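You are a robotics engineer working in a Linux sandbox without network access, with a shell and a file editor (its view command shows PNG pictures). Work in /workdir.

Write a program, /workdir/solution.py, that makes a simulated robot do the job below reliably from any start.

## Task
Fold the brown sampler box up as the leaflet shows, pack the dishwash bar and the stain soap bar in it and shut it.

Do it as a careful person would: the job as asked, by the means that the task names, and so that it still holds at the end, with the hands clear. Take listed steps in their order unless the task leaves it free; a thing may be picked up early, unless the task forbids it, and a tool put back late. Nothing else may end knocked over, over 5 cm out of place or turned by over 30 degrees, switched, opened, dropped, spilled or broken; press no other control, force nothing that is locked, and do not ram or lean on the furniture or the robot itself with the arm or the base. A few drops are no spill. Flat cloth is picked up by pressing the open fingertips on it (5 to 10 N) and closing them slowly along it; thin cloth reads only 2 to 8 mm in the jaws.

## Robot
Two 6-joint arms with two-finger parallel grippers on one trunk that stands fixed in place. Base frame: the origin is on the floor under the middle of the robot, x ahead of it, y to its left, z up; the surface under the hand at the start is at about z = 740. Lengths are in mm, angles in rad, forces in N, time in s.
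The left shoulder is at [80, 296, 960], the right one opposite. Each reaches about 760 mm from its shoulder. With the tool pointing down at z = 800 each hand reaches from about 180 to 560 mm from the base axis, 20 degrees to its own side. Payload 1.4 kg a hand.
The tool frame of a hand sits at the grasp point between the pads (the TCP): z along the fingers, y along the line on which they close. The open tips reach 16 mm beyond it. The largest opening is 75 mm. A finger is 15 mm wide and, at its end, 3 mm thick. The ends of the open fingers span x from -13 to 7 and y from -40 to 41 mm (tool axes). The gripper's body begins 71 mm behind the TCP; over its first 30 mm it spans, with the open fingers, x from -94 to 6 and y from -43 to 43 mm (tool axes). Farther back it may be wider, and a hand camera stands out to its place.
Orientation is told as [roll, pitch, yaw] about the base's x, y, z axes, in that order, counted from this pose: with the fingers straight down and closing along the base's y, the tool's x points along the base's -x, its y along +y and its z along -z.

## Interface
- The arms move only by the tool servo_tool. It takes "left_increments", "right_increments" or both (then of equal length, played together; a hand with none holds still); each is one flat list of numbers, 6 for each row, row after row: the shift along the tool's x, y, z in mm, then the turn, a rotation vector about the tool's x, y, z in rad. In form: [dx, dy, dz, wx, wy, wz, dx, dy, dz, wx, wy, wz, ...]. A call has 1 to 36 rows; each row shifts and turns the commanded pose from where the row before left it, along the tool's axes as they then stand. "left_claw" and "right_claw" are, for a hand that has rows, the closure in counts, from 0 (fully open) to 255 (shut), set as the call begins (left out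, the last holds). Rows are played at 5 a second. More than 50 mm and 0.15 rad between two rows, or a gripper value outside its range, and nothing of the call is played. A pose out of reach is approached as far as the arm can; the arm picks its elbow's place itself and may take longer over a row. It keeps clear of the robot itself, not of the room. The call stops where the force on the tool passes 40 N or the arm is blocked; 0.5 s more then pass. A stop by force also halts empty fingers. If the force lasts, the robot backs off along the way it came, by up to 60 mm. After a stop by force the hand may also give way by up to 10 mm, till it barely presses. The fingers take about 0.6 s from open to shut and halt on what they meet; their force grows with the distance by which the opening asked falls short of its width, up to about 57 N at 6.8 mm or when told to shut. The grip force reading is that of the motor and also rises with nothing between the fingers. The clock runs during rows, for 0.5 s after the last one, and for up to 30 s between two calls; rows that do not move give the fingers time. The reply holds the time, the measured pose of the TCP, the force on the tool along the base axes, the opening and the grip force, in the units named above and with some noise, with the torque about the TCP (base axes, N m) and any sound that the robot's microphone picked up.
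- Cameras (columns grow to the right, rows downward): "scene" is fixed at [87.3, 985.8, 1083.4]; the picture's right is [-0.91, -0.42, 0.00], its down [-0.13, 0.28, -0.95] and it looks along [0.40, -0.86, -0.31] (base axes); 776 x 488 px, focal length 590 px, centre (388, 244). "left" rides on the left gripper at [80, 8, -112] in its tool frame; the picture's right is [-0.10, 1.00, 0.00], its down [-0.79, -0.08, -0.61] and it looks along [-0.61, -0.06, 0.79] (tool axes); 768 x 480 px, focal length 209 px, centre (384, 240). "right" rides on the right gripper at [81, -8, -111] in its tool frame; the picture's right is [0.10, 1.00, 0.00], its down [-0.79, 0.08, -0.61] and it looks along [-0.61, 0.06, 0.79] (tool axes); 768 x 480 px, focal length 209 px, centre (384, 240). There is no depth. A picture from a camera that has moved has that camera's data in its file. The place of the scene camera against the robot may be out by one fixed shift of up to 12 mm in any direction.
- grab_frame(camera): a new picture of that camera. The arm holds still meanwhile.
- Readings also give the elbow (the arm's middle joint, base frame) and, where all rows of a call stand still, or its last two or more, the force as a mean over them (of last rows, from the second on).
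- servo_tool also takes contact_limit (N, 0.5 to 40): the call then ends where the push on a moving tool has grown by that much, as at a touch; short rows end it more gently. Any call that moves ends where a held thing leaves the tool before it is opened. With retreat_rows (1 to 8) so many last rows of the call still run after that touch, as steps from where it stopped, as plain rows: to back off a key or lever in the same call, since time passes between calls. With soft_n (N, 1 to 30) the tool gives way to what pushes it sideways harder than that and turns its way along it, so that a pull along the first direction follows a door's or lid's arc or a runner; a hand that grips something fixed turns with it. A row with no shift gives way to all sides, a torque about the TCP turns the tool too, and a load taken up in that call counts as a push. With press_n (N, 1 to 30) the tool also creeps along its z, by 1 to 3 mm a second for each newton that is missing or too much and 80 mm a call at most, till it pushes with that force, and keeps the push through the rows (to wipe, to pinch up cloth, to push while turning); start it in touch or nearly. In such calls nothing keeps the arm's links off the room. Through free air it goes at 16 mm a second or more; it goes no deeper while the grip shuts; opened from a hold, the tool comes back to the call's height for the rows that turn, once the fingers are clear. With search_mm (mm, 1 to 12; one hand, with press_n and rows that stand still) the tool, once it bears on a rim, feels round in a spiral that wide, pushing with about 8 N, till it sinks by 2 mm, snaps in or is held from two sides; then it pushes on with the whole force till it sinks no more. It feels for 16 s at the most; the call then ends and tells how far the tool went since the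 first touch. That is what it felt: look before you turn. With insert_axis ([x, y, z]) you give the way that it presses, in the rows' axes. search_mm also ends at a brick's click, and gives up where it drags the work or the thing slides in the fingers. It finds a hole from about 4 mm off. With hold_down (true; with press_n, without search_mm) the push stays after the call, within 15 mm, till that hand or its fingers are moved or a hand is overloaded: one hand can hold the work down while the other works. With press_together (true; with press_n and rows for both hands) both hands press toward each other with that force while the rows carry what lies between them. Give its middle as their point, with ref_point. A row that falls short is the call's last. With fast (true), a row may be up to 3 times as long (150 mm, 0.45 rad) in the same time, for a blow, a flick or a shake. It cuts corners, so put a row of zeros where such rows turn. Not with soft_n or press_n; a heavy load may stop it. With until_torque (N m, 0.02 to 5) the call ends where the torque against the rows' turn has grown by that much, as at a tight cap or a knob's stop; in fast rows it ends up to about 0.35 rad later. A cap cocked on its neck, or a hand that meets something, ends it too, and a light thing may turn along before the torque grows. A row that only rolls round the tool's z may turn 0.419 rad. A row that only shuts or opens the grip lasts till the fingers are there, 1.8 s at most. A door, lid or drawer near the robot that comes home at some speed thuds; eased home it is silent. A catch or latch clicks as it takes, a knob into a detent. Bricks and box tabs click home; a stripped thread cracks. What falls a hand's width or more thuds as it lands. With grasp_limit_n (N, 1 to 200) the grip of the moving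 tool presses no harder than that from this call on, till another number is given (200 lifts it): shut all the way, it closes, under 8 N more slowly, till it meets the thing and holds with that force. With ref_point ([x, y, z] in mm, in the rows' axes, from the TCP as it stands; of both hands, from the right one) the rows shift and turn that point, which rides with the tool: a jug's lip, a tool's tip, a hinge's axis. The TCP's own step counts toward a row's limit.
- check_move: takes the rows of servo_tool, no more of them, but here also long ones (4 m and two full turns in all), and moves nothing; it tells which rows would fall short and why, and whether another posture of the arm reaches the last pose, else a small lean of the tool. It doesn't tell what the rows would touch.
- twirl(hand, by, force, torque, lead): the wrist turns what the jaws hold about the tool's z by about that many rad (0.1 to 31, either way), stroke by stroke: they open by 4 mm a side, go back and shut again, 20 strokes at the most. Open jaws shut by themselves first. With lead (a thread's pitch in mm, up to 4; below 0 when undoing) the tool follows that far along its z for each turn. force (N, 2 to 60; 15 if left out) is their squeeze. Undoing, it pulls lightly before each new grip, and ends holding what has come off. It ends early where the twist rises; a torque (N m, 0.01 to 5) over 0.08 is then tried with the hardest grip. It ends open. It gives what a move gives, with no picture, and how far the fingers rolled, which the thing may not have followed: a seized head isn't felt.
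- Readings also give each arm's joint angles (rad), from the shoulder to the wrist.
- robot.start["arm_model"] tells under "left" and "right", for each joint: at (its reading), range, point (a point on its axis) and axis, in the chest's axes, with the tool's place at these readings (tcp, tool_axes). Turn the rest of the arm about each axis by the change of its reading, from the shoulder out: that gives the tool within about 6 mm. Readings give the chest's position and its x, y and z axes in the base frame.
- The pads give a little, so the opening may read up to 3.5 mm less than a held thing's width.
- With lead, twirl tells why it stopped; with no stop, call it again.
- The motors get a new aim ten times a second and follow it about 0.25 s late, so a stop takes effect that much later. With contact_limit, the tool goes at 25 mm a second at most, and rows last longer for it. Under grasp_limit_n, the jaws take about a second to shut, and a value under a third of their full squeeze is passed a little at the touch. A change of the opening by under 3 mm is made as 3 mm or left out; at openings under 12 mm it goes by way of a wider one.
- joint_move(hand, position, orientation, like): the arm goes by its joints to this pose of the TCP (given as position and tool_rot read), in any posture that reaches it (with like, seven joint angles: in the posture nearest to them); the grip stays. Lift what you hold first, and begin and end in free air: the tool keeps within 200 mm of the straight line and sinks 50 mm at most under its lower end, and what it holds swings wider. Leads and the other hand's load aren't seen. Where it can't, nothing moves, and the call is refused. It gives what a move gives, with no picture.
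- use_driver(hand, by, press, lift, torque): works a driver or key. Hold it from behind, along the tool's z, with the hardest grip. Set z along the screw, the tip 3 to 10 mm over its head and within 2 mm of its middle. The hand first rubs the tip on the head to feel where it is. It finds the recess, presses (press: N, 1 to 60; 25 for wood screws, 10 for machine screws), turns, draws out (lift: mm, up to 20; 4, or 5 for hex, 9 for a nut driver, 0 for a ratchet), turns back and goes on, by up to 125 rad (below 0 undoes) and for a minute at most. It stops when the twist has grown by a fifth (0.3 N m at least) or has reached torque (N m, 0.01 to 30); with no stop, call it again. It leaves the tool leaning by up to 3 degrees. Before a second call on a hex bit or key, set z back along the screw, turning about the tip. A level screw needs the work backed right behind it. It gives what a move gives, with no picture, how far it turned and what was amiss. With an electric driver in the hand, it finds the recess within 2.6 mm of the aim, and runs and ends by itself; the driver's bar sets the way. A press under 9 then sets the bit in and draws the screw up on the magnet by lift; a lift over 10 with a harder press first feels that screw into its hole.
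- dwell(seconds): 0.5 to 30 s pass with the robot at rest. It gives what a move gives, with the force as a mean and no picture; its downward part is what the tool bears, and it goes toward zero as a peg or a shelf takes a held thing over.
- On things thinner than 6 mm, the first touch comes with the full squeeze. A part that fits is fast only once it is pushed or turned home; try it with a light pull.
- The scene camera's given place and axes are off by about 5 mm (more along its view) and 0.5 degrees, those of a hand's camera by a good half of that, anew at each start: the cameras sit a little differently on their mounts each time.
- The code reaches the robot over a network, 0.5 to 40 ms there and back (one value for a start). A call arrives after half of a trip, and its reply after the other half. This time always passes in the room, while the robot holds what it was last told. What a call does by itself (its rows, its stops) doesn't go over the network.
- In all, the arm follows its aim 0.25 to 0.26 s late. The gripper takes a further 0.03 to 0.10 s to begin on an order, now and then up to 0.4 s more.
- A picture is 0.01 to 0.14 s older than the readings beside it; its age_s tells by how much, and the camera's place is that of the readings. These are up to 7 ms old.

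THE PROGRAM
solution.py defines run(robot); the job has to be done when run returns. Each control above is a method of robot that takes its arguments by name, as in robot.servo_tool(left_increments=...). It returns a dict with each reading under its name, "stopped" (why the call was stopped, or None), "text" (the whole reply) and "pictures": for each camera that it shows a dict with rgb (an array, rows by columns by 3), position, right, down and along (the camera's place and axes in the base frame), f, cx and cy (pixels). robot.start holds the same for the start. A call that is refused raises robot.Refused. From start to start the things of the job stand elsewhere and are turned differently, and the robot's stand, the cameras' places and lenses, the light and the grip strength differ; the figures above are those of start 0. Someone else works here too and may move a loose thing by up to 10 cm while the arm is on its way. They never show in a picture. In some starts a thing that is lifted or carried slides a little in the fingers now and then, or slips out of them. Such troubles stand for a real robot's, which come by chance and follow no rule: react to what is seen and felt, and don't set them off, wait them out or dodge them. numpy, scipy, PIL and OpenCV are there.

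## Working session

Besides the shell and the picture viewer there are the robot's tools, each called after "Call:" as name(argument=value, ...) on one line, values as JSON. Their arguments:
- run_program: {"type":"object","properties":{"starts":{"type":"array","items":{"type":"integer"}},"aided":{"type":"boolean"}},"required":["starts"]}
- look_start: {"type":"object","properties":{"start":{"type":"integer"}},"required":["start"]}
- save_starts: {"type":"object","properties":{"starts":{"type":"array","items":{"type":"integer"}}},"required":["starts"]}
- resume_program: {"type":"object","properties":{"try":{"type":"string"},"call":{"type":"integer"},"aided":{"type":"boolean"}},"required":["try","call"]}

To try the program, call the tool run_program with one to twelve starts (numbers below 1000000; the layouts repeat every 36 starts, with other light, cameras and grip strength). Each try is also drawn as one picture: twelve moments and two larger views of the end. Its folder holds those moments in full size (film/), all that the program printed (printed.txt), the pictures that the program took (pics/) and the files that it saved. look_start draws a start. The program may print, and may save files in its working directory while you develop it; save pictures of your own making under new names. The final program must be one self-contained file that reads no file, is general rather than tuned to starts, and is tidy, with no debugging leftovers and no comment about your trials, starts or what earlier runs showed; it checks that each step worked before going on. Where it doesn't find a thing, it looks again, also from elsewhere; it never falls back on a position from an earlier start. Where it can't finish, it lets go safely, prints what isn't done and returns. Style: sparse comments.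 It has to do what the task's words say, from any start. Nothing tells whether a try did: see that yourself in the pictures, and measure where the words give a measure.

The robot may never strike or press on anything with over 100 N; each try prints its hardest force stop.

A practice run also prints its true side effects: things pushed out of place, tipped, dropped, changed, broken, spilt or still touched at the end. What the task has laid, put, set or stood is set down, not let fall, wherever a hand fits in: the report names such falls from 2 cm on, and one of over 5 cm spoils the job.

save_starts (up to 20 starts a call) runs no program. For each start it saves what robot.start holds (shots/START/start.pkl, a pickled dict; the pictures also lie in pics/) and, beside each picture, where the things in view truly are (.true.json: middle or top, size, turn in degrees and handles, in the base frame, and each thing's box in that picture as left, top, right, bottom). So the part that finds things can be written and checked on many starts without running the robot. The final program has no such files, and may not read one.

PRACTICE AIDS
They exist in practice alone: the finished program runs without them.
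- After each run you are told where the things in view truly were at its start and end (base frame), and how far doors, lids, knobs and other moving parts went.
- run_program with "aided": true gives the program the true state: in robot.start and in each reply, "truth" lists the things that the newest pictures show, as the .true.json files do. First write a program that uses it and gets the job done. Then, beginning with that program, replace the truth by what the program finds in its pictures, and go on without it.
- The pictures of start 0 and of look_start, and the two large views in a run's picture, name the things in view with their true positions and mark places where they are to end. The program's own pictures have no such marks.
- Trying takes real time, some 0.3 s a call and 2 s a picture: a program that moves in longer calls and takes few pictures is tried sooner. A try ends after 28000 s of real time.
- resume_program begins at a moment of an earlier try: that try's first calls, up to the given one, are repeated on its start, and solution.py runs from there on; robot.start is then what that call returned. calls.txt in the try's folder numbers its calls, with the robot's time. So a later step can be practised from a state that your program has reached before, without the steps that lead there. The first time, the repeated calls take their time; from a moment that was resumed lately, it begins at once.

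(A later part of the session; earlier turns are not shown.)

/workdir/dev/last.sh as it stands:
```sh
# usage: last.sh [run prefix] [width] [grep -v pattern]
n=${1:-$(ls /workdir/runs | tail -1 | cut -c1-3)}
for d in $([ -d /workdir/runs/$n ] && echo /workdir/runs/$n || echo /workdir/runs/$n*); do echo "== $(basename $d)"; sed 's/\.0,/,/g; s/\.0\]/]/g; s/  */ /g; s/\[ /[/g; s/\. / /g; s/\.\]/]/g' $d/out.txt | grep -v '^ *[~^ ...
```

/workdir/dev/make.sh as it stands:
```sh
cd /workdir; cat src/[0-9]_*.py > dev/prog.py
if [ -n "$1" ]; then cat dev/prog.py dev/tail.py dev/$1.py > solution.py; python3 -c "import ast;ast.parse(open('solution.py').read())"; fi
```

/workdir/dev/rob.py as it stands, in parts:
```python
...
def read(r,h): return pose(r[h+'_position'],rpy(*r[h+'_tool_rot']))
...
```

```bash
cd /workdir; cp dev/prog.py dev/prog_065.py; sh dev/brief.sh 065 140
```

```text
== 065_start103
L23 c369 t560 fold_ear q0.74 [430 68 -1] e[-0.1 -1 -0.3] LF48(-2)
L25 c384 t583 fold_ear q0.70 [431 70 -1] e[-0.4 -0.7 0.1] LF91(-3)
 STOP 417 r 40N take>pinch:1120
 STOP 429 r 40N take>pinch:1120
END RS89 LS89 RB90 LB90 RF90 LF90 FW90 TOP89 IN90 BK88 LID92 RW96 LW90 FL88
end c816 t1212 pics146 {'take': 12, 'fold_ear': 16}
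== 065_start104
END RS90 LS90 RB90 LB90 RF90 LF90 FW90 TOP87 IN92 BK88 LID93 RW95 LW94 FL87
end c811 t1178 pics144 {'bring': 3, 'fold_side': 6}
== 065_start69
END RS89 LS89 RB90 LB90 RF90 LF90 FW90 TOP89 IN90 BK88 LID92 RW95 LW94 FL88
end c733 t1082 pics133 {'fold_ear': 15}
== 065_start70
END RS89 LS89 RB90 LB90 RF90 LF90 FW90 TOP89 IN91 BK88 LID92 RW95 LW96 FL88
end c742 t1068 pics134 {'fold_front': 6}
== 065_start77
 STOP 95 l 40N take>pinch:1131
END RS90 LS90 RB90 LB90 RF90 LF90 FW90 TOP88 IN91 BK88 LID93 RW94 LW94 FL87
end c835 t1191 pics146 {'bring': 4, 'fold_side': 8}
== 065_start85
END RS89 LS89 RB90 LB90 RF90 LF90 FW90 TOP88 IN91 BK88 LID92 RW95 LW94 FL88
end c785 t1140 pics136 {'bring': 3, 'fold_front': 6, 'fold_lid_flap': 3}
== 065_start91
 STOP 15 l 40N prepare>bring:967
FAILED an arm was held up prepare:1007>bring:967
 STOP 616 l 40N fold_front>roll_front:1420
FAILED an arm was held up fold_front:1371>roll_front:1420>stay:348
END RS90 LS90 RB90 LB90 RF90 LF90 FW90 TOP89 IN91 BK88 LID93 RW95 LW91 FL87
end c945 t1355 pics160 {'bring': 6, 'fold_side': 8, 'take': 10, 'fold_front': 6}
== 065_start94
L55 c753 t1112 look_inside q0.80 [412 24 1] e[6.1 15.4 1.1] FW90(-5)
END RS90 LS90 RB90 LB90 RF90 LF90 FW90 TOP87 IN93 BK88 LID93 RW97 LW94 FL87
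end c811 t1198 pics144 {'fold_side': 6, 'bring': 3, 'take': 10, 'look_inside': 4}
```

```bash
cd /workdir && sh dev/make.sh && cp dev/prog.py solution.py && wc -l solution.py && diff dev/prog.py dev/prog_065.py && echo same && python3 -c "import ast;ast.parse(open('solution.py').read())" && grep -n "open(\|truth\|pickle\|import " solution.py
```

```text
1677 solution.py
same
6:import re
7:from collections import Counter
8:from contextlib import suppress
10:import cv2
11:import numpy as np
12:from scipy.spatial.transform import Rotation
```

```bash
cd /workdir && cat src/5_fold.py
```

```text
# ---------------------------------------------------------------- folding

LOCKED = {'front wall': (90, 1), 'wall top': (84, 1), 'inner wall': (96, 1)}
SPRUNG = {'front wall': (52, 1), 'wall top': (42, 1), 'inner wall': (71, 1)}
RAISED = {'front wall': (36, 2), 'wall top': (0, 1), 'inner wall': (33, 3)}
SHUT = {'back wall': (88, 1), 'lid': (92, 1), 'lid flap': (88, 1)}
AJAR = {'back wall': (55, 16), 'lid': (45, 18), 'lid flap': (75, 20)}
WALL_GRIP = at([0, -78.2, 15], down())


def ear_name(su, sv):
    return f"{'right' if su > 0 else 'left'} {'back' if sv > 0 else 'front'} ear"


def front_point(u, wall, top, inner, s):
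    """The point that lies s along the inner wall."""
    angles, lengths = np.cumsum([wall, top, inner]), np.array([58.2, 6.7, s])
    return np.array([u, -81.5 - lengths @ cos(angles), HALF + lengths @ sin(angles)])


def behind_lid(back, lid, s):
    """The shut fingers against the lid's outside, s from its hinge."""
    angles, lengths = np.array([back, back + lid, back + lid - 90]), np.array([58, s, 4])
    tilt = np.interp(back + lid, [40, 90, 150], [43, 31, 20])
    return eye_pose(0, 81.5 + lengths @ cos(angles), HALF + lengths @ sin(angles), tilt=-tilt)


def over_bar(x, y, yaw, z):
    along = np.array([cos(yaw), sin(yaw), 0])
    return at([x, y, TABLE + z], rot(np.cross(along, Z), 12) @ down(-along))


class Job(Bench):

    # ---- flaps in general

    def inspect(self, arm, flap):
        box = np.eye(4)
        self.expect({flap.name: (self.angle(flap.name), 35)})
        self.look(arm, flap.tool(box, -120, self.rig.clear), flap.tool(box, 25, self.rig.clear - 20))

    def free_edge(self, flap):
        """Where the flap's edge is, outside its flat hinge and over the table, and its slope."""
        T = inv(self.B) @ panels(self.state)[NAMES.index(flap.name)]
        edge, way = apply(T, flap.hinge + flap.out * flap.length), T[:3, :3] @ flap.out
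        return (edge - flap.hinge) @ flap.out, edge[2], np.degrees(np.arctan2(way[2], way @ flap.out))

    def pinch(self, arm, flap):
        """One fingertip holds the card down by the crease while the other picks at its edge."""
        B, inner, angle, width = self.B, -flap.outer, self.angle(flap.name), flap.span + 6
        out, axis = B[:3, :3] @ flap.out, B[:3, :3] @ flap.axis
        above = flap.tool(B, flap.length * cos(angle) - flap.span, 0, -2.3, -width)
        arm.travel(up(above, 11 + flap.length * sin(angle)), width, settle=2)
        arm.move(up(above, 1), step=6)
        arm.here()
        arm.move(arm.goal, push=-19 * Z, point=tip(inner, 30), n=2)
        arm.stay(width=0, grip=13, hold=4)
        arm.here()
        start, finger = arm.goal, tip(inner, arm.width)
        pivot = apply(start, tip(inner, arm.width + 6))

        def rolled(deg):
            return about(pivot, rot(axis, deg)) @ start

        roll = next((deg for deg in range(flap.roll, 26, -4) if arm.fits(rolled(deg + 4))), 26)
        arm.move(rolled(8), push=-19 * Z - 2 * out, point=finger, n=2)
        arc = [rolled(deg) for deg in np.linspace(14, roll, roll // 7)]
        arm.move(arc, push=-19 * Z - 4 * out, point=finger, turn=.14)
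        arm.move(up(rolled(roll - 12), 4), push=-Z)
        arm.move(up(rolled(roll - 16), 10), width, n=2)
        arm.move(up(above, 55))

    def scoop_lean(self, arm, flap):
        x = self.free_edge(flap)[0] + 10
        return next((deg for deg in (20, 16, 12) if arm.fits(flap.tool(self.B, x, 8, -deg - 3, 60))), 8)

    def scoop(self, arm, flap, lean):
        """Get the outer finger under the raised edge and shut the jaws while rising."""
        B = self.B
        x, z, slope = self.free_edge(flap)
        low = max(2.5, z - 30)
        width = min(75, (z - low) / (tan(lean) + tan(slope)) / cos(lean) + 24)
        under = x - (z - low) * tan(lean) - 2
        radius = max(20, flap.length - (z - low) / cos(lean) - 4)
        arm.approach(flap.tool(B, x + 7, low + 6, -lean, width), z - low + 4, width)
        highest = low + 6
        for along in (x + 5, under):
            arm.move(flap.tool(B, along, low, -lean, width), n=2)
            while arm.load > 16 and low < highest:
                low += 2
                arm.move(flap.tool(B, along, low, -lean, width))
        if arm.load < 12:
            arm.settle()
        bitten = flap.tool(B, under, low + 2, -lean, width / 2)
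        arm.move(bitten, 0, grip=14, n=2, hold=3)
        way = between(bitten, flap.held(B, radius, 90 - lean), 0, n=20)
        arm.move([way[k] for k in (1, 3, 5, 8, 11, 15, 19)], 0, grip=22, n=1)
        arm.stay(width=0, hold=1)

    def clamp(self, arm, flap):
        x, z, slope = self.free_edge(flap)
        T = flap.tool(self.B, x - 20 * cos(slope), z - 20 * sin(slope), np.clip(slope - 90, -12, 12))
        arm.approach(T, 30, 40)
        arm.stay(width=0, hold=2)
        arm.move(flap.held(self.B, flap.length - 20, np.clip(slope, 78, 102)), n=3)

    def take(self, arm, flap):
        """Get the flap between the jaws, nearly upright. After a miss, it is raised more first."""
        for _ in range(6):
            slope, lean = self.free_edge(flap)[2], self.scoop_lean(arm, flap)
            ready = self.angle(flap.name) > max(14, 32 - lean) + 4 * self.misses[flap.name]
            try:
                if not ready:
                    self.pinch(arm, flap)
                elif slope < 60:
                    self.scoop(arm, flap, lean)
                else:
                    self.clamp(arm, flap)
                if ready and 1 < arm.width < 4.8:
                    return True
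            except HeldUp:
                arm.rise(55, 75)
            if ready:
                self.expect({flap.name: (self.angle(flap.name) + 10, 25)})
                arm.rise(60, min(75, arm.width + 40))
                self.misses[flap.name] = min(3, self.misses[flap.name] + 1)
                return False
            self.inspect(arm, flap)
        return False

    def check_hold(self, arm, most=4.8):
        if not 1 < arm.width < most:
            raise Failed('the box is not in the jaws')

    def feel_hinge(self, arm, flap):
        """Stand the held flap upright; it then tells where its hinge is. Gives the grip's radius."""
        reach = apply(inv(self.B) @ arm.goal, tip()) - flap.hinge - HALF * Z
        arm.move(flap.held(self.B, np.hypot(reach @ flap.out, reach[2]), 90))
        arm.settle()
        arm.here()
        reach = apply(inv(self.B) @ arm.goal, tip()) - flap.hinge - HALF * Z
        self.expect(B=self.B @ pose(reach * [1, 1, 0]))
        return reach[2]

    def bend(self, arm, flap, radius, angle, seconds=0):
        """Bend the held flap to the angle, keep it there, and come back upright."""
        arc = [flap.held(self.B, radius, a) for a in np.linspace(90, angle, int(abs(angle - 90) / 7) + 2)]
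        arm.move(arc[1:])
        arm.settle()
        self.rig.dwell(seconds)
        arm.move(arc[-2::-1])
        self.check_hold(arm)

    def carry(self, arms, *way):
        """Take the box along by what the arms hold, just clear of the table."""
        frames = [self.B]
        for B in [up(B, 3) for B in (self.B, *way)] + [way[-1]]:
            frames += between(frames[-1], B, 18, .1)
        self.rig.play({arm: arm.plan([B @ inv(self.B) @ arm.goal for B in frames[1:]], n=1) for arm in arms})
        self.expect(B=way[-1])

    # ---- leaflet step 2

    def fold_sides(self):
        self.park(self.right)
        first = self.near_side()
        second = SIDES[-first.out[0]]
        self.fold_side(first, self.site(second, 8))
        self.fold_side(second, (self.front(360), 80, 0))

    def fold_side(self, flap, then):
        """Crease a side till it stands by itself, turning the box to face the hands on the way."""
        arm, far = self.left, 147
        reverse = Flap(flap.name, flap.hinge[:2], flap.length, -V)
        work = self.front(360, 80), 130, 15
        if flap is SIDES[-1]:
            work = np.interp(self.edge, [215, 315], [340, 420]), 125, np.interp(self.edge, [215, 315], [38, 56])
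        for _ in range(9):
            self.inspect(arm, min(flap, reverse, key=lambda grip: arm.twist(grip.tool(self.B, 25, 0))))
            rest = self.angle(flap.name)
            if 83 < rest < 90 and abs(wrap(self.state[2])) < 30:
                return
            if rest < 40 or not any(arm.easy(grip.tool(self.B, 45, 0)) for grip in (flap, reverse)):
                self.bring(flap)
            costs = [self.route(work, grip.held(np.eye(4), 40, 90))[0]
                     + 999 * (not arm.easy(grip.tool(self.B, 45, 0))) for grip in (flap, reverse)]
            grip = flap if costs[0] < costs[1] + 15 else reverse
            if not self.take(arm, grip):
                continue
            radius = self.feel_hinge(arm, grip)
            _, way, share = self.route(work, inv(self.B) @ arm.goal)
            self.carry([arm], *way)
            if grip is flap and share == 1:
                if rest > 88:
                    self.bend(arm, flap, radius, 73 - .7 * (rest - 87), 3)
                else:
                    far = min(155, far + 1.5 * (87 - rest) * (rest > 70))
                    self.bend(arm, flap, radius, far, 10)
                self.expect({flap.name: (86, 8)})
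                self.carry([arm], *self.route(then, inv(self.B) @ arm.goal)[1])
            self.expect({ear_name(flap.out[0], sv): (-8, 12) for sv in (-1, 1)})
            arm.rise(55, 40)
        raise Failed(f'the {flap.name} does not stand')

    # ---- leaflet step 3

    def fold_ears(self):
        """One hand holds the side while the other folds its ear; then they change over."""
        for su, x in ((1, self.front(360, 55)), (-1, self.front(375, 100))):
            if min(self.angle(ear_name(su, sv)) for sv in (-1, 1)) > 80:
                continue
            self.park(self.left)
            self.look(self.right, eye_pose(0, -170, 120, -V), eye_pose(su * 60, -130, 100, -V))
            if su > 0 and self.angle('inner wall') < 8:
                self.touch(self.right, apply(self.B, [0, -150, 0]))
            self.hold_side(self.right, su, -1)
            self.carry([self.right], frame(x, 70, 0))
            self.right.settle()
            self.right.bear(6)
            self.fold_ear(self.left, su, 1)
            self.hold_side(self.left, su, 1)
            self.left.bear(6)
            self.leave_side(self.right, su)
            self.fold_ear(self.right, su, -1)
            self.leave_side(self.left, su)

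    def hold_side(self, arm, su, sv):
        lean = max(0, 45 * cos(self.angle(SIDES[su].name)))
        arm.approach(self.B @ eye_pose(su * (86.5 + lean), sv * 35, 38, sv * V, -40 * sv), 35, 48)
        arm.stay(width=0, hold=3)
        self.check_hold(arm)
        self.expect({SIDES[su].name: (90, 3)}, self.B @ pose(U * su * lean))

    def leave_side(self, arm, su):
        arm.here()
        T, inward = up(arm.goal, 3), -su * self.B[:3, 0]
        arm.move(arm.goal, n=2)
        arm.move([shift(T, inward * 13), shift(T, inward * 19)], 30, n=2)
        arm.move([shift(T, inward * 8), shift(T, inward * 8 + 65 * Z)])
        self.expect({SIDES[su].name: (88, 3)})

    def fold_ear(self, arm, su, sv):
        name, width = ear_name(su, sv), 56
        R = rot(U, -38 * sv) @ down(sv * V)
        outer, hinge = np.sign(R[0, 1] * su), np.array([su * 87.5, sv * 78.2, 0])
        corners = np.array([(x, y, -back) for back, xs, thick in ((0, (7, -8), 3), (30, (7, -32), 11.5))
                            for x in xs for y in (0, thick)])

        def beside(finger, angle, z, clearance=-1, radius=47):
            """This finger against the ear's outer face."""
            along, face = (sv * V * cos(a) - su * U * sin(a) for a in (angle, angle - 90))
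            shape = corners * [1, finger, 1] @ R.T
            depth = shape @ face
            touch = np.average(shape, 0, np.exp((depth.min() - depth) / 3))
            point = hinge + along * (radius - touch @ along) + face * (HALF + clearance - depth.min())
            return self.B @ at(point + Z * z, R, tip(finger, width))

        def sweep(finger, start, end):
            arm.move([beside(finger, a, z) for a, z in np.linspace((start, 14), (end, 30), 7)], n=1)

        for _ in range(5):
            self.look(arm, eye_pose(su * 10, sv * 170, 120, sv * V), eye_pose(su * 60, sv * 135, 100, sv * V))
            angle = self.angle(name)
            if angle > 84:
                return
            if angle < 38:
                self.expect({name: (45, 20)})
                arm.approach(beside(outer, angle, 14, 12, 30), 55, width)
                sweep(outer, angle + 15, 103)
                arm.move([beside(outer, 75, 30), beside(outer, 50, 30, 6), beside(outer, 50, 80, 6)], n=2)
            else:
                self.expect({name: (85, 17)})
                arm.approach(beside(-outer, angle, 14, 10), 55, width)
                sweep(-outer, angle + 10, 140)
                arm.move(self.B @ at(hinge + [-su * 2.5, -sv * 36, 30], R), 0, n=2, hold=3)
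                back = [(140, 30, 0), (115, 30, 0), (90, 30, 8), (90, 80, 8)]
                arm.move([beside(-outer, *numbers) for numbers in back], width, n=2)
        raise Failed(f'the {name} does not stay in')

    # ---- leaflet steps 4 and 5

    def front_angles(self):
        return [self.angle(name) for name in ('front wall', 'wall top', 'inner wall')]

    def look_at_front(self, *cases):
        z = self.rig.clear
        self.look(self.right, eye_pose(-20, -240, z), eye_pose(-70, -135, z), cases=cases or ({},))

    def fold_front(self):
        self.park(self.left)
        for _ in range(7):
            self.look_at_front(*(LOCKED, SPRUNG, RAISED) * int(self.angle('front wall') > 45))
            wall = self.angle('front wall')
            if wall > 80:
                return self.seat_top()
            if wall < 18:
                if not self.take(self.right, INNER):
                    continue
                self.expect({'inner wall': (70, 10)})
                self.carry([self.right], frame(self.front(370, 70), 50, 0))
                self.right.settle()
            self.look(self.left, eye_pose(-20, 200, self.rig.clear), eye_pose(-35, 70, self.rig.clear))
            self.left.press(self.B @ eye_pose(-35, 25, 3, tilt=-20), 14, 0)
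            if wall < 18:
                self.raise_front()
                self.look_at_front()
            if self.angle('front wall') >= 18:
                self.roll_front()
            self.left.here()
            self.left.move([shift(self.left.goal, d) for d in ([0, 0, 0], [0, 15, 75], [0, 120, 110])])
        raise Failed('the front wall does not lock')

    def raise_front(self):
        arm, B = self.right, self.B
        self.check_hold(arm)
        grip = apply(inv(B) @ arm.true(), tip())
        radius = np.linalg.norm((grip - INNER.hinge - HALF * Z)[1:])

        def holding(wall, inner):
            return B @ eye_pose(*front_point(grip[0], wall, 0, inner, radius), tilt=90 - wall - inner)

        self.expect({'front wall': (32, 14), 'inner wall': (42, 14)})
        arm.move([holding(*angles) for angles in np.linspace((8, 70), (80, 15), 8)], hold=3)
        arm.move([holding(*angles) for angles in ((68, 22), (56, 30), (44, 36))])
        arm.rise(50, 30)

    def roll_front(self):
        """The far finger rolls the inner wall over while the near one backs the front wall; then
        the gripper's body presses on the top till the tabs go home."""
        arm, B, u = self.right, self.B, -52
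        wall, top, inner = self.front_angles()

        def rolling(wall, top, inner, tilt=42, width=54, clearance=0):
            face = -np.array([0, sin(wall + top + inner), cos(wall + top + inner)])
            point = front_point(u, wall, top, inner, 38) + face * (HALF + clearance)
            return B @ at(point, rot(U, tilt) @ down(), tip(1, width + 2))

        def astride(v, z, pitch, tilt=0):
            return B @ at([u, v, z], rot(U, tilt) @ rot(V, pitch) @ down(), tip() - 8 * U)

        arm.travel(rolling(wall, top, inner, clearance=18), 54)
        self.expect({**LOCKED, **{ear_name(su, -1): (90, 3) for su in (-1, 1)}})
        arm.move([rolling(a, top, b) for a, b in np.linspace((wall, inner), (91, inner + 12), 6)])
        arm.move([rolling(91, top, b) for b in np.linspace(inner + 12, 90 - max(0, top - 5), 5)[1:]])
        arm.settle()
        for top, inner, tilt in ((5, 108, 34), (12, 122, 24), (25, 130, 14)):
            width = (front_point(u, 90, top, inner, 38)[1] - HALF * cos(top + inner) + 83) / cos(tilt) - 1
            arm.move(rolling(90.5, top, inner, tilt, width), width, n=3, off=arm.off)
        arm.move(astride(-74, 13, 8, 3), 20, n=4)
        arm.settle()
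        arm.move(astride(-78.5, 12, 8), 0, n=3, hold=2)
        arm.move(astride(-78.5, 12, 13), 0, grip=8, push=-5 * Z, n=3)
        clicks = self.rig.clicks
        for pitch in (16, 19, 22, 25):
            if self.rig.clicks < clicks + 2:
                arm.move(astride(-78.5, 12, pitch), push=-10 * Z, n=2)
        arm.stay(width=14, n=2)
        arm.rise(70, 30)

    def seat_top(self):
        """Press the tabs fully home, so that the front wall's top lies flat."""
        with suppress(HeldUp):
            self.right.press(self.B @ at([0, -78, 61], down(-V)), 18, 0)
            for newtons in (23, 26, 28, 30):
                if self.right.load < 30:
                    self.right.bear(newtons)
        self.right.rise(50)

    # ---- leaflet steps 6 and 7

    def fold_lid(self):
        """The right hand holds the box by its front wall while the left one works on the lid."""
        self.park(self.left)
        self.look_at_front(LOCKED, SPRUNG)
        if self.angle('front wall') < 80:
            self.fold_front()
        self.right.approach(self.B @ WALL_GRIP, 55, 36)
        self.right.stay(width=0, grip=20, hold=4)
        self.check_hold(self.right, 13)
        if max(self.angle(flap.name) for flap in WINGS.values()) < 10:
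            for su in (-1, 1):
                self.expect({ear_name(su, 1): (89, 9)})
                self.fold_ear(self.left, su, 1)
            self.raise_back()
        self.fold_wing(WINGS[1], (345, 40, 4), (345, 40, 4))
        self.fold_wing(WINGS[-1], (398, 35, -18), (self.front(375, 78), 35, 3))
        self.fold_lid_flap()
        self.raise_back()
        self.right.rise(80, 36)
        self.fold_front()

    def place_box(self, x, y, yaw):
        self.carry([self.right], frame(x, y, yaw))
        self.right.move(self.right.goal, push=-5 * Z, n=1)
        self.check_hold(self.right, 13)

    def raise_back(self):
        """Tip the box so that a finger gets under the lid, and push the back wall upright."""
        x = self.front(360, 96)
        self.place_box(x, np.interp(x, [360, 410], [35, 0]), 0)
        arm, B, grip = self.left, self.B, self.right.goal
        end = 153 + max(0, 50 * cos(self.angle('lid flap')))
        self.expect({'back wall': (26, 12)})
        arm.travel(B @ behind_lid(5, 0, end + 20), 0, settle=0)
        self.right.move(B @ about(np.array([0, -83, -2]), rot(U, 20)) @ inv(B) @ grip)
        arm.move([B @ behind_lid(back, 0, end - 28) for back in (10, 22)])
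        self.right.move(grip, push=-5 * Z)
        arm.move([B @ behind_lid(back, 0, end - 28) for back in np.linspace(28, 95, 9)], hold=3)
        arm.move([B @ behind_lid(back, 0, end - 28) for back in np.linspace(85, 12, 7)])
        arm.move([B @ behind_lid(12, 0, end + 25), up(B @ behind_lid(12, 0, end + 25), 70)])
        self.look(arm, eye_pose(-40, 290, self.rig.clear), eye_pose(-40, 150, self.rig.clear))
        if self.angle('back wall') < 10:
            raise Failed('the back wall was not creased')

    def lay_lid(self):
        """Press the lid back on the table, which backs the work on its flaps."""
        if self.angle('back wall') > 6:
            hinge, spot = np.array([0, 81.5, HALF]), np.array([0, 215, 4.0])
            arc = [self.B @ eye_pose(*apply(about(hinge, rot(U, back)), spot), V)
                   for back in np.linspace(self.angle('back wall') + 10, 0, 6)]
            self.left.travel(arc[0], 30, settle=0)
            self.expect({'back wall': (5, 10)})
            self.left.move(arc[1:], hold=10)
            self.left.move(arc[-2::-1])

    def fold_wing(self, flap, place, work):
        arm = self.left
        self.lay_lid()
        for _ in range(8):
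            self.place_box(*place)
            self.expect({'back wall': (self.angle('back wall'), 8)})
            self.inspect(arm, flap)
            rest = self.angle(flap.name)
            if 85 < rest < 98:
                return
            if not self.take(arm, flap):
                continue
            if work != place:
                self.carry([arm, self.right], frame(*work))
            radius = self.feel_hinge(arm, flap)
            if rest > 90:
                self.bend(arm, flap, radius, 81, 3)
                arm.rise(55, 40)
            else:
                arm.move([flap.held(self.B, radius, a) for a in np.linspace(97, 130, 6)])
                self.flatten(arm, flap, 170 if rest < 75 else 174)
            self.expect({flap.name: (95, 10), 'back wall': (2, 5)})
        raise Failed(f'the {flap.name} does not stand')

    def flatten(self, arm, flap, last):
        """The inner finger stands on the lid while the outer one rolls the wing down on it."""
        B = self.B
        push = -8 * Z - 3 * B[:3, :3] @ flap.out

        def spanning(angle, lift=0):
            x, z = 63 + 38 * cos(angle) + HALF * sin(angle), 38 * sin(angle) - HALF * cos(angle) - HALF
            width = np.hypot(x, z)
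            return flap.tool(B, -63, 3 + lift, np.degrees(np.arctan2(z, x)), -width), width

        arm.move(*spanning(130, 4), n=3)
        arm.settle()
        for angle, finger, rows in ((145, -1, 2), (158, -1, 2), (last, 1, 4)):
            T, width = spanning(angle)
            arm.move(T, width, push=push, point=tip(finger * flap.outer, width), n=rows)
        self.rig.dwell(6)
        for angle in (145, 110, 80):
            T, width = spanning(angle)
            arm.move(T, width, push=-3 * Z, point=tip(-flap.outer, width), n=2)
        arm.move(up(arm.goal, 80))

    def fold_lid_flap(self):
        arm, flap = self.left, LID_FLAP
        self.lay_lid()
        for _ in range(7):
            self.place_box(375, 35, 0)
            self.inspect(arm, flap)
            rest = self.angle(flap.name)
            if rest > 72:
                return
            if self.take(arm, flap):
                self.bend(arm, flap, self.feel_hinge(arm, flap), 144 if rest > 60 else 137, 8)
                arm.rise(55, 40)
                self.expect({flap.name: (80, 10), 'back wall': (2, 5)})
        raise Failed('the lid flap does not stand')

    # ---- packing and leaflet step 8

    def look_inside(self):
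        """Forget the packed bars that are not seen in their places; gives the view from above."""
        view = self.look(self.right, *[eye_pose(0, v, self.rig.clear, -V) for v in (-170, -10)])[-1]
        top = np.array([[(u, v, 21) for u in range(-18, 19, 4)] for v in range(-30, 31, 4)])
        self.packed = {name: u for name, u in self.packed.items()
                       if view.lookup(view.card, apply(self.B, top + u * U)).mean() < .4}
        return view

    def pack(self):
        self.park(self.left)
        for _ in range(8):
            view = self.look_inside()
            names = [name for name in BARS if name not in self.packed]
            if not names:
                return
            inside = (abs(apply(inv(self.B), GRID)[..., :2]) < 75).all(2)
            strays = {name: find_bar([view], name, inside) for name in names}
            name = max(names, key=lambda name: strays[name] is not None)
            place = self.tidy_bars(names, -120)[0] if strays[name] is None else strays[name]
            u = -34 if 34 in self.packed.values() else 34
            if self.pack_bar(place, u):
                self.packed[name] = u
        raise Failed('the bars could not be packed')

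    def pack_bar(self, place, u):
        """Carry a bar low over the table, lift it over the front wall and set it down. If it meets
        something on the way, it is put back."""
        arm, local = self.right, apply(inv(self.B), [*place[:2], TABLE])
        in_box, in_front = abs(local).max() < 75, local[1] < -150
        heading = np.degrees(np.arctan2(*(place[:2] - arm.points[0, :2])[::-1]))
        place = np.r_[place[:2], heading + wrap(2 * (place[2] - heading)) / 2]
        slot, gate = (np.r_[apply(self.B, [u, v, 0])[:2], self.state[2] + 90] for v in (0, -150))
        arm.travel(over_bar(*place, 28), 62 if in_box else 75)
        arm.move(over_bar(*place, 3 + 3 * in_box), off=arm.off)
        arm.stay(width=0, grip=30, hold=4)
        if in_front:
            legs = [np.linspace((*place, 36), (*gate, 36), 5), [(*gate, 82), (*slot, 82), (*slot, 17)]]
        else:
            z = 14 if in_box else self.rig.clear
            legs = [np.linspace((*place, z), (*slot, z), 5), [(*slot, 17)]]
        try:
            for leg in [[(*place, 14)]] + legs:
                if 46 < arm.width < 57:
                    arm.move([over_bar(*numbers) for numbers in leg], turn=.14)
            packed = 46 < arm.width < 57
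            if packed:
                arm.settle()
                arm.move(over_bar(*slot, 5), step=6)
        except HeldUp:
            packed = False
            arm.travel(over_bar(*place, 15))
            arm.move(over_bar(*place, 3 + 3 * in_box), step=6)
        arm.move(arm.goal, 59, n=3)
        arm.move(up(arm.goal, 100))
        return packed

    def shut(self):
        """The right hand backs the box, then tucks the flap in while the left one brings the lid down."""
        left, right = self.left, self.right
        for _ in range(4):
            self.look_at_front(*(SHUT, AJAR) * int(self.angle('lid') > 60))
            back, lid, B = self.angle('back wall'), self.angle('lid'), self.B
            if back + lid > 175:
                return

            def stop(v, z):
                return B @ at([0, v, z], rot(U, 35) @ down(), tip(1, 6))

            right.approach(stop(-95, 40), 35, 0)
            right.move(stop(-85, 40), off=right.off)
            left.travel(B @ behind_lid(max(3, back - 15), lid, 200), 0, settle=0)
            way = [(max(4, back - 12), lid, 145)] + list(np.linspace((max(12, back), lid, 130), (91, lid, 130), 9))
            way += list(np.linspace((91, lid, 130), (91, 60, 115), 7)[1:])
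            self.expect(SHUT)
            left.move([B @ behind_lid(*numbers) for numbers in way])
            right.move([stop(-115, 45), stop(-115, 90), stop(-105, 90)])
            right.settle()
            left.move(B @ behind_lid(91, 66, 110))
            left.settle()
            right.move(stop(-62, 88), off=right.off, step=10)
            right.settle()
            self.rig.play({left: left.plan(B @ behind_lid(91, 75, 110), n=4, off=left.off),
                           right: right.plan(stop(-66, 74), n=4, off=right.off)})
            right.move([stop(-100, 80), stop(-130, 140)])
            for lid in (82, 86, 90):
                left.move(B @ behind_lid(90, lid, 110), push=-6 * Z, hold=1)
            left.rise(90)
            self.park(left)
            self.rig.dwell(4)
        raise Failed('the lid does not stay shut')

    def let_go(self):
        for arm in (self.left, self.right):
            with suppress(Failed):
                arm.rise(100, min(75, arm.width + 25))
        for arm in (self.left, self.right):
            with suppress(Failed):
                self.park(arm)

    def attempt(self, step):
        """Every step skips what is already done, so after a mishap it can be begun again."""
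        for tries_left in (3, 2, 1, 0):
            try:
                return step()
            except Failed:
                if not tries_left:
                    raise
                self.let_go()

    def steps(self):
        return [(self.prepare, 'finding the blank'), (self.tidy_bars, 'finding the bars'),
                (self.fold_sides, 'the sides'), (self.fold_ears, 'the ears'),
                (self.fold_front, 'the front wall'), (self.fold_lid, 'the back wall, wings and flap'),
                (self.pack, 'packing the bars'), (self.shut, 'shutting the lid')]


def run(robot):
    job = Job(robot)
    steps = job.steps()
    try:
        while steps:
            job.attempt(steps[0][0])
            steps.pop(0)
        print('The box is folded, packed and shut.')
    except (Failed, robot.Refused) as trouble:
        print(f'Stopped, as {trouble}. Not done: ' + ', '.join(name for _, name in steps) + '.')
    job.let_go()
```

Call:
run_program(starts=[216,219,222,225,228,231,234,237,240,243], aided=false)

```text
start 216: the program ran to its end; ended at 1063 s after 723 calls; force stops 0; side effects: none; picture: runs/066_start216/film.png
truly, at the start (base frame, mm): brown sampler box middle [488.0, 236.0, 741.0], turned 18.0 degrees; dishwash bar middle [364.0, -214.0, 749.0], turned -69.0 degrees; brown sampler box inside top [488.0, 238.0, 743.0], turned 18.0 degrees; stain soap bar middle [553.0, -215.0, 749.0], turned 106.0 degrees; brown sampler box left side middle [378.0, 201.0, 741.0], turned to -0.0 degrees (shut 90.0, open 0.0); brown sampler box left front ear middle [411.0, 99.0, 741.0], turned to -0.0 degrees (shut 90.0, open 0.0); brown sampler box left back ear middle [345.0, 304.0, 741.0], turned to 0.0 degrees (shut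 90.0, open 0.0); brown sampler box front wall middle [522.0, 131.0, 741.0], turned to -0.0 degrees (shut 90.0, open 0.0); brown sampler box back wall middle [454.0, 342.0, 741.0], turned to -0.0 degrees (shut 90.0, open 0.0); brown sampler box wall top middle [532.0, 100.0, 741.0], turned to -0.0 degrees (shut 90.0, open 0.0); brown sampler box inner wall middle [541.0, 70.0, 741.0], turned to 0.0 degrees (shut 90.0, open 0.0); brown sampler box left lid wing middle [322.0, 414.0, 741.0], turned to 0.0 degrees (shut 90.0, open 0.0); brown sampler box right side middle [598.0, 272.0, 741.0], turned to -0.0 degrees (shut 90.0, open 0.0); brown sampler box lid middle [422.0, 443.0, 741.0], turned to 0.0 degrees (shut 90.0, open 0.0); brown sampler box right front ear middle [631.0, 169.0, 741.0], turned to -0.0 degrees (shut 90.0, open 0.0); brown sampler box right back ear middle [565.0, 374.0, 741.0], turned to 0.0 degrees (shut 90.0, open 0.0)
truly, at the end (base frame, mm): brown sampler box middle [356.0, 47.0, 741.0], turned 2.0 degrees; dishwash bar middle [388.0, 45.0, 752.0], turned 92.0 degrees; brown sampler box inside top [356.0, 49.0, 743.0], turned 2.0 degrees; stain soap bar middle [321.0, 43.0, 752.0], turned -87.0 degrees; brown sampler box wall top middle [359.0, -31.0, 800.0], turned to 89.1 degrees (shut 90.0, open 0.0); brown sampler box front wall middle [359.0, -34.0, 771.0], turned to 89.5 degrees (shut 90.0, open 0.0); brown sampler box inner wall middle [359.0, -27.0, 771.0], turned to 90.2 degrees (shut 90.0, open 0.0); brown sampler box lid flap middle [359.0, -23.0, 776.0], turned to 88.0 degrees (shut 90.0, open 0.0); brown sampler box left back ear middle [296.0, 123.0, 771.0], turned to 89.5 degrees (shut 90.0, open 0.0); brown sampler box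 back wall middle [353.0, 130.0, 771.0], turned to 87.8 degrees (shut 90.0, open 0.0); brown sampler box right back ear middle [410.0, 128.0, 771.0], turned to 89.5 degrees (shut 90.0, open 0.0); brown sampler box left side middle [269.0, 44.0, 771.0], turned to 89.3 degrees (shut 90.0, open 0.0); brown sampler box left lid wing middle [276.0, 48.0, 778.0], turned to 94.7 degrees (shut 90.0, open 0.0); brown sampler box lid middle [356.0, 54.0, 800.0], turned to 91.8 degrees (shut 90.0, open 0.0); brown sampler box right lid wing middle [436.0, 54.0, 778.0], turned to 95.3 degrees (shut 90.0, open 0.0); brown sampler box right side middle [443.0, 51.0, 771.0], turned to 89.3 degrees (shut 90.0, open 0.0)
truly, parts that move: brown sampler box left side turns from 90 (shut) to 0 (open) degrees: -0 at the start, -0 to 146.9 on the way, 89.3 at the end; brown sampler box left front ear turns from 90 (shut) to 0 (open) degrees: -0 at the start, -25.1 to 172.1 on the way, 89.6 at the end; brown sampler box left back ear turns from 90 (shut) to 0 (open) degrees: 0 at the start, -25.4 to 172.1 on the way, 89.5 at the end; brown sampler box front wall turns from 90 (shut) to 0 (open) degrees: -0 at the start, -0.3 to 90.5 on the way, 89.5 at the end; brown sampler box back wall turns from 90 (shut) to 0 (open) degrees: -0 at the start, -2.3 to 90.4 on the way, 87.8 at the end; brown sampler box wall top turns from 90 (shut) to 0 (open) degrees: -0 at the start, -0.8 to 90.3 on the way, 89.1 at the end; brown sampler box inner wall turns from 90 (shut) to 0 (open) degrees: 0 at the start, 0 to 128.8 on the way, 90.2 at the end; brown sampler box left lid wing turns from 90 (shut) to 0 (open) degrees: 0 at the start, 0 to 161.1 on the way, 94.7 at the end
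The box is folded, packed and shut.

start 219: the program ran to its end; ended at 1073 s after 738 calls; force stops 0; side effects: none; picture: runs/066_start219/film.png
truly, at the start (base frame, mm): brown sampler box middle [387.0, 181.0, 741.0], turned 22.0 degrees; dishwash bar middle [340.0, -275.0, 749.0], turned 78.0 degrees; brown sampler box inside top [387.0, 182.0, 743.0], turned 22.0 degrees; stain soap bar middle [466.0, -262.0, 749.0], turned -20.0 degrees; brown sampler box left front ear middle [320.0, 38.0, 741.0], turned to -0.0 degrees (shut 90.0, open 0.0); brown sampler box left side middle [280.0, 138.0, 741.0], turned to -0.0 degrees (shut 90.0, open 0.0); brown sampler box front wall middle [429.0, 78.0, 741.0], turned to -0.0 degrees (shut 90.0, open 0.0); brown sampler box wall top middle [441.0, 48.0, 741.0], turned to 0.0 degrees (shut 90.0, open 0.0); brown sampler box inner wall middle [452.0, 18.0, 741.0], turned to 0.0 degrees (shut 90.0, open 0.0); brown sampler box left back ear middle [240.0, 238.0, 741.0], turned to 0.0 degrees (shut 90.0, open 0.0); brown sampler box back wall middle [346.0, 283.0, 741.0], turned to -0.0 degrees (shut 90.0, open 0.0); brown sampler box right front ear middle [535.0, 124.0, 741.0], turned to -0.0 degrees (shut 90.0, open 0.0); brown sampler box right side middle [495.0, 224.0, 741.0], turned to -0.0 degrees (shut 90.0, open 0.0); brown sampler box right back ear middle [455.0, 323.0, 741.0], turned to 0.0 degrees (shut 90.0, open 0.0); brown sampler box left lid wing middle [209.0, 346.0, 741.0], turned to 0.0 degrees (shut 90.0, open 0.0); brown sampler box lid middle [307.0, 381.0, 741.0], turned to -0.0 degrees (shut 90.0, open 0.0)
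truly, at the end (base frame, mm): brown sampler box middle [364.0, 42.0, 741.0], turned 1.0 degrees; dishwash bar middle [398.0, 44.0, 752.0], turned 92.0 degrees; brown sampler box inside top [364.0, 43.0, 743.0], turned 1.0 degrees; stain soap bar middle [332.0, 35.0, 752.0], turned 91.0 degrees; brown sampler box wall top middle [366.0, -37.0, 800.0], turned to 89.7 degrees (shut 90.0, open 0.0); brown sampler box front wall middle [367.0, -40.0, 771.0], turned to 89.5 degrees (shut 90.0, open 0.0); brown sampler box inner wall middle [366.0, -33.0, 771.0], turned to 89.6 degrees (shut 90.0, open 0.0); brown sampler box lid flap middle [366.0, -29.0, 773.0], turned to 87.1 degrees (shut 90.0, open 0.0); brown sampler box left back ear middle [305.0, 119.0, 771.0], turned to 89.6 degrees (shut 90.0, open 0.0); brown sampler box back wall middle [362.0, 124.0, 771.0], turned to 87.9 degrees (shut 90.0, open 0.0); brown sampler box right back ear middle [420.0, 122.0, 771.0], turned to 89.5 degrees (shut 90.0, open 0.0); brown sampler box left side middle [278.0, 39.0, 771.0], turned to 89.4 degrees (shut 90.0, open 0.0); brown sampler box left lid wing middle [283.0, 44.0, 776.0], turned to 92.4 degrees (shut 90.0, open 0.0); brown sampler box lid middle [364.0, 49.0, 799.0], turned to 92.8 degrees (shut 90.0, open 0.0); brown sampler box right lid wing middle [445.0, 48.0, 776.0], turned to 94.4 degrees (shut 90.0, open 0.0); brown sampler box right side middle [451.0, 44.0, 771.0], turned to 89.4 degrees (shut 90.0, open 0.0)
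truly, parts that move: brown sampler box left front ear turns from 90 (shut) to 0 (open) degrees: -0 at the start, -26.4 to 172.1 on the way, 89.6 at the end; brown sampler box left side turns from 90 (shut) to 0 (open) degrees: -0 at the start, -0 to 147.3 on the way, 89.4 at the end; brown sampler box front wall turns from 90 (shut) to 0 (open) degrees: -0 at the start, -0.2 to 90.5 on the way, 89.5 at the end; brown sampler box wall top turns from 90 (shut) to 0 (open) degrees: 0 at the start, -0.4 to 91.3 on the way, 89.7 at the end; brown sampler box inner wall turns from 90 (shut) to 0 (open) degrees: 0 at the start, -0.1 to 126 on the way, 89.6 at the end; brown sampler box left back ear turns from 90 (shut) to 0 (open) degrees: 0 at the start, -26.7 to 172.1 on the way, 89.6 at the end; brown sampler box back wall turns from 90 (shut) to 0 (open) degrees: -0 at the start, -2.2 to 90.5 on the way, 87.9 at the end; brown sampler box right front ear turns from 90 (shut) to 0 (open) degrees: -0 at the start, -26.5 to 172.1 on the way, 89.6 at the end
The box is folded, packed and shut.

start 222: the program ran to its end; ended at 1133 s after 775 calls; force stops 0; side effects: none; picture: runs/066_start222/film.png
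truly, at the start (base frame, mm): brown sampler box middle [468.0, 211.0, 741.0], turned -5.0 degrees; dishwash bar middle [466.0, -197.0, 749.0], turned -20.0 degrees; brown sampler box inside top [468.0, 212.0, 743.0], turned -5.0 degrees; stain soap bar middle [594.0, -228.0, 749.0], turned 8.0 degrees; brown sampler box left lid wing middle [384.0, 439.0, 741.0], turned to 0.0 degrees (shut 90.0, open 0.0); brown sampler box left back ear middle [363.0, 329.0, 741.0], turned to 0.0 degrees (shut 90.0, open 0.0); brown sampler box lid middle [488.0, 426.0, 741.0], turned to 0.0 degrees (shut 90.0, open 0.0); brown sampler box left side middle [353.0, 221.0, 741.0], turned to -0.0 degrees (shut 90.0, open 0.0); brown sampler box lid flap middle [497.0, 526.0, 741.0], turned to 0.0 degrees (shut 90.0, open 0.0); brown sampler box back wall middle [478.0, 321.0, 741.0], turned to -0.0 degrees (shut 90.0, open 0.0); brown sampler box right lid wing middle [592.0, 420.0, 741.0], turned to 0.0 degrees (shut 90.0, open 0.0); brown sampler box left front ear middle [343.0, 114.0, 741.0], turned to -0.0 degrees (shut 90.0, open 0.0); brown sampler box right back ear middle [593.0, 307.0, 741.0], turned to 0.0 degrees (shut 90.0, open 0.0)
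truly, at the end (base frame, mm): brown sampler box middle [399.0, 0.0, 741.0], turned -1.0 degrees; dishwash bar middle [430.0, -5.0, 752.0], turned 87.0 degrees; brown sampler box inside top [399.0, 1.0, 743.0], turned -1.0 degrees; stain soap bar middle [364.0, -7.0, 752.0], turned 86.0 degrees; brown sampler box left front ear middle [340.0, -78.0, 771.0], turned to 89.6 degrees (shut 90.0, open 0.0); brown sampler box wall top middle [397.0, -79.0, 800.0], turned to 88.8 degrees (shut 90.0, open 0.0); brown sampler box front wall middle [397.0, -82.0, 771.0], turned to 89.5 degrees (shut 90.0, open 0.0); brown sampler box inner wall middle [397.0, -75.0, 771.0], turned to 90.5 degrees (shut 90.0, open 0.0); brown sampler box lid flap middle [397.0, -71.0, 773.0], turned to 87.0 degrees (shut 90.0, open 0.0); brown sampler box left side middle [312.0, 1.0, 771.0], turned to 89.6 degrees (shut 90.0, open 0.0); brown sampler box left lid wing middle [319.0, 5.0, 776.0], turned to 95.8 degrees (shut 90.0, open 0.0); brown sampler box left back ear middle [343.0, 79.0, 771.0], turned to 89.6 degrees (shut 90.0, open 0.0); brown sampler box lid middle [399.0, 7.0, 798.0], turned to 92.8 degrees (shut 90.0, open 0.0); brown sampler box back wall middle [400.0, 82.0, 771.0], turned to 87.9 degrees (shut 90.0, open 0.0); brown sampler box right back ear middle [457.0, 77.0, 771.0], turned to 89.6 degrees (shut 90.0, open 0.0); brown sampler box right lid wing middle [478.0, 2.0, 776.0], turned to 95.7 degrees (shut 90.0, open 0.0)
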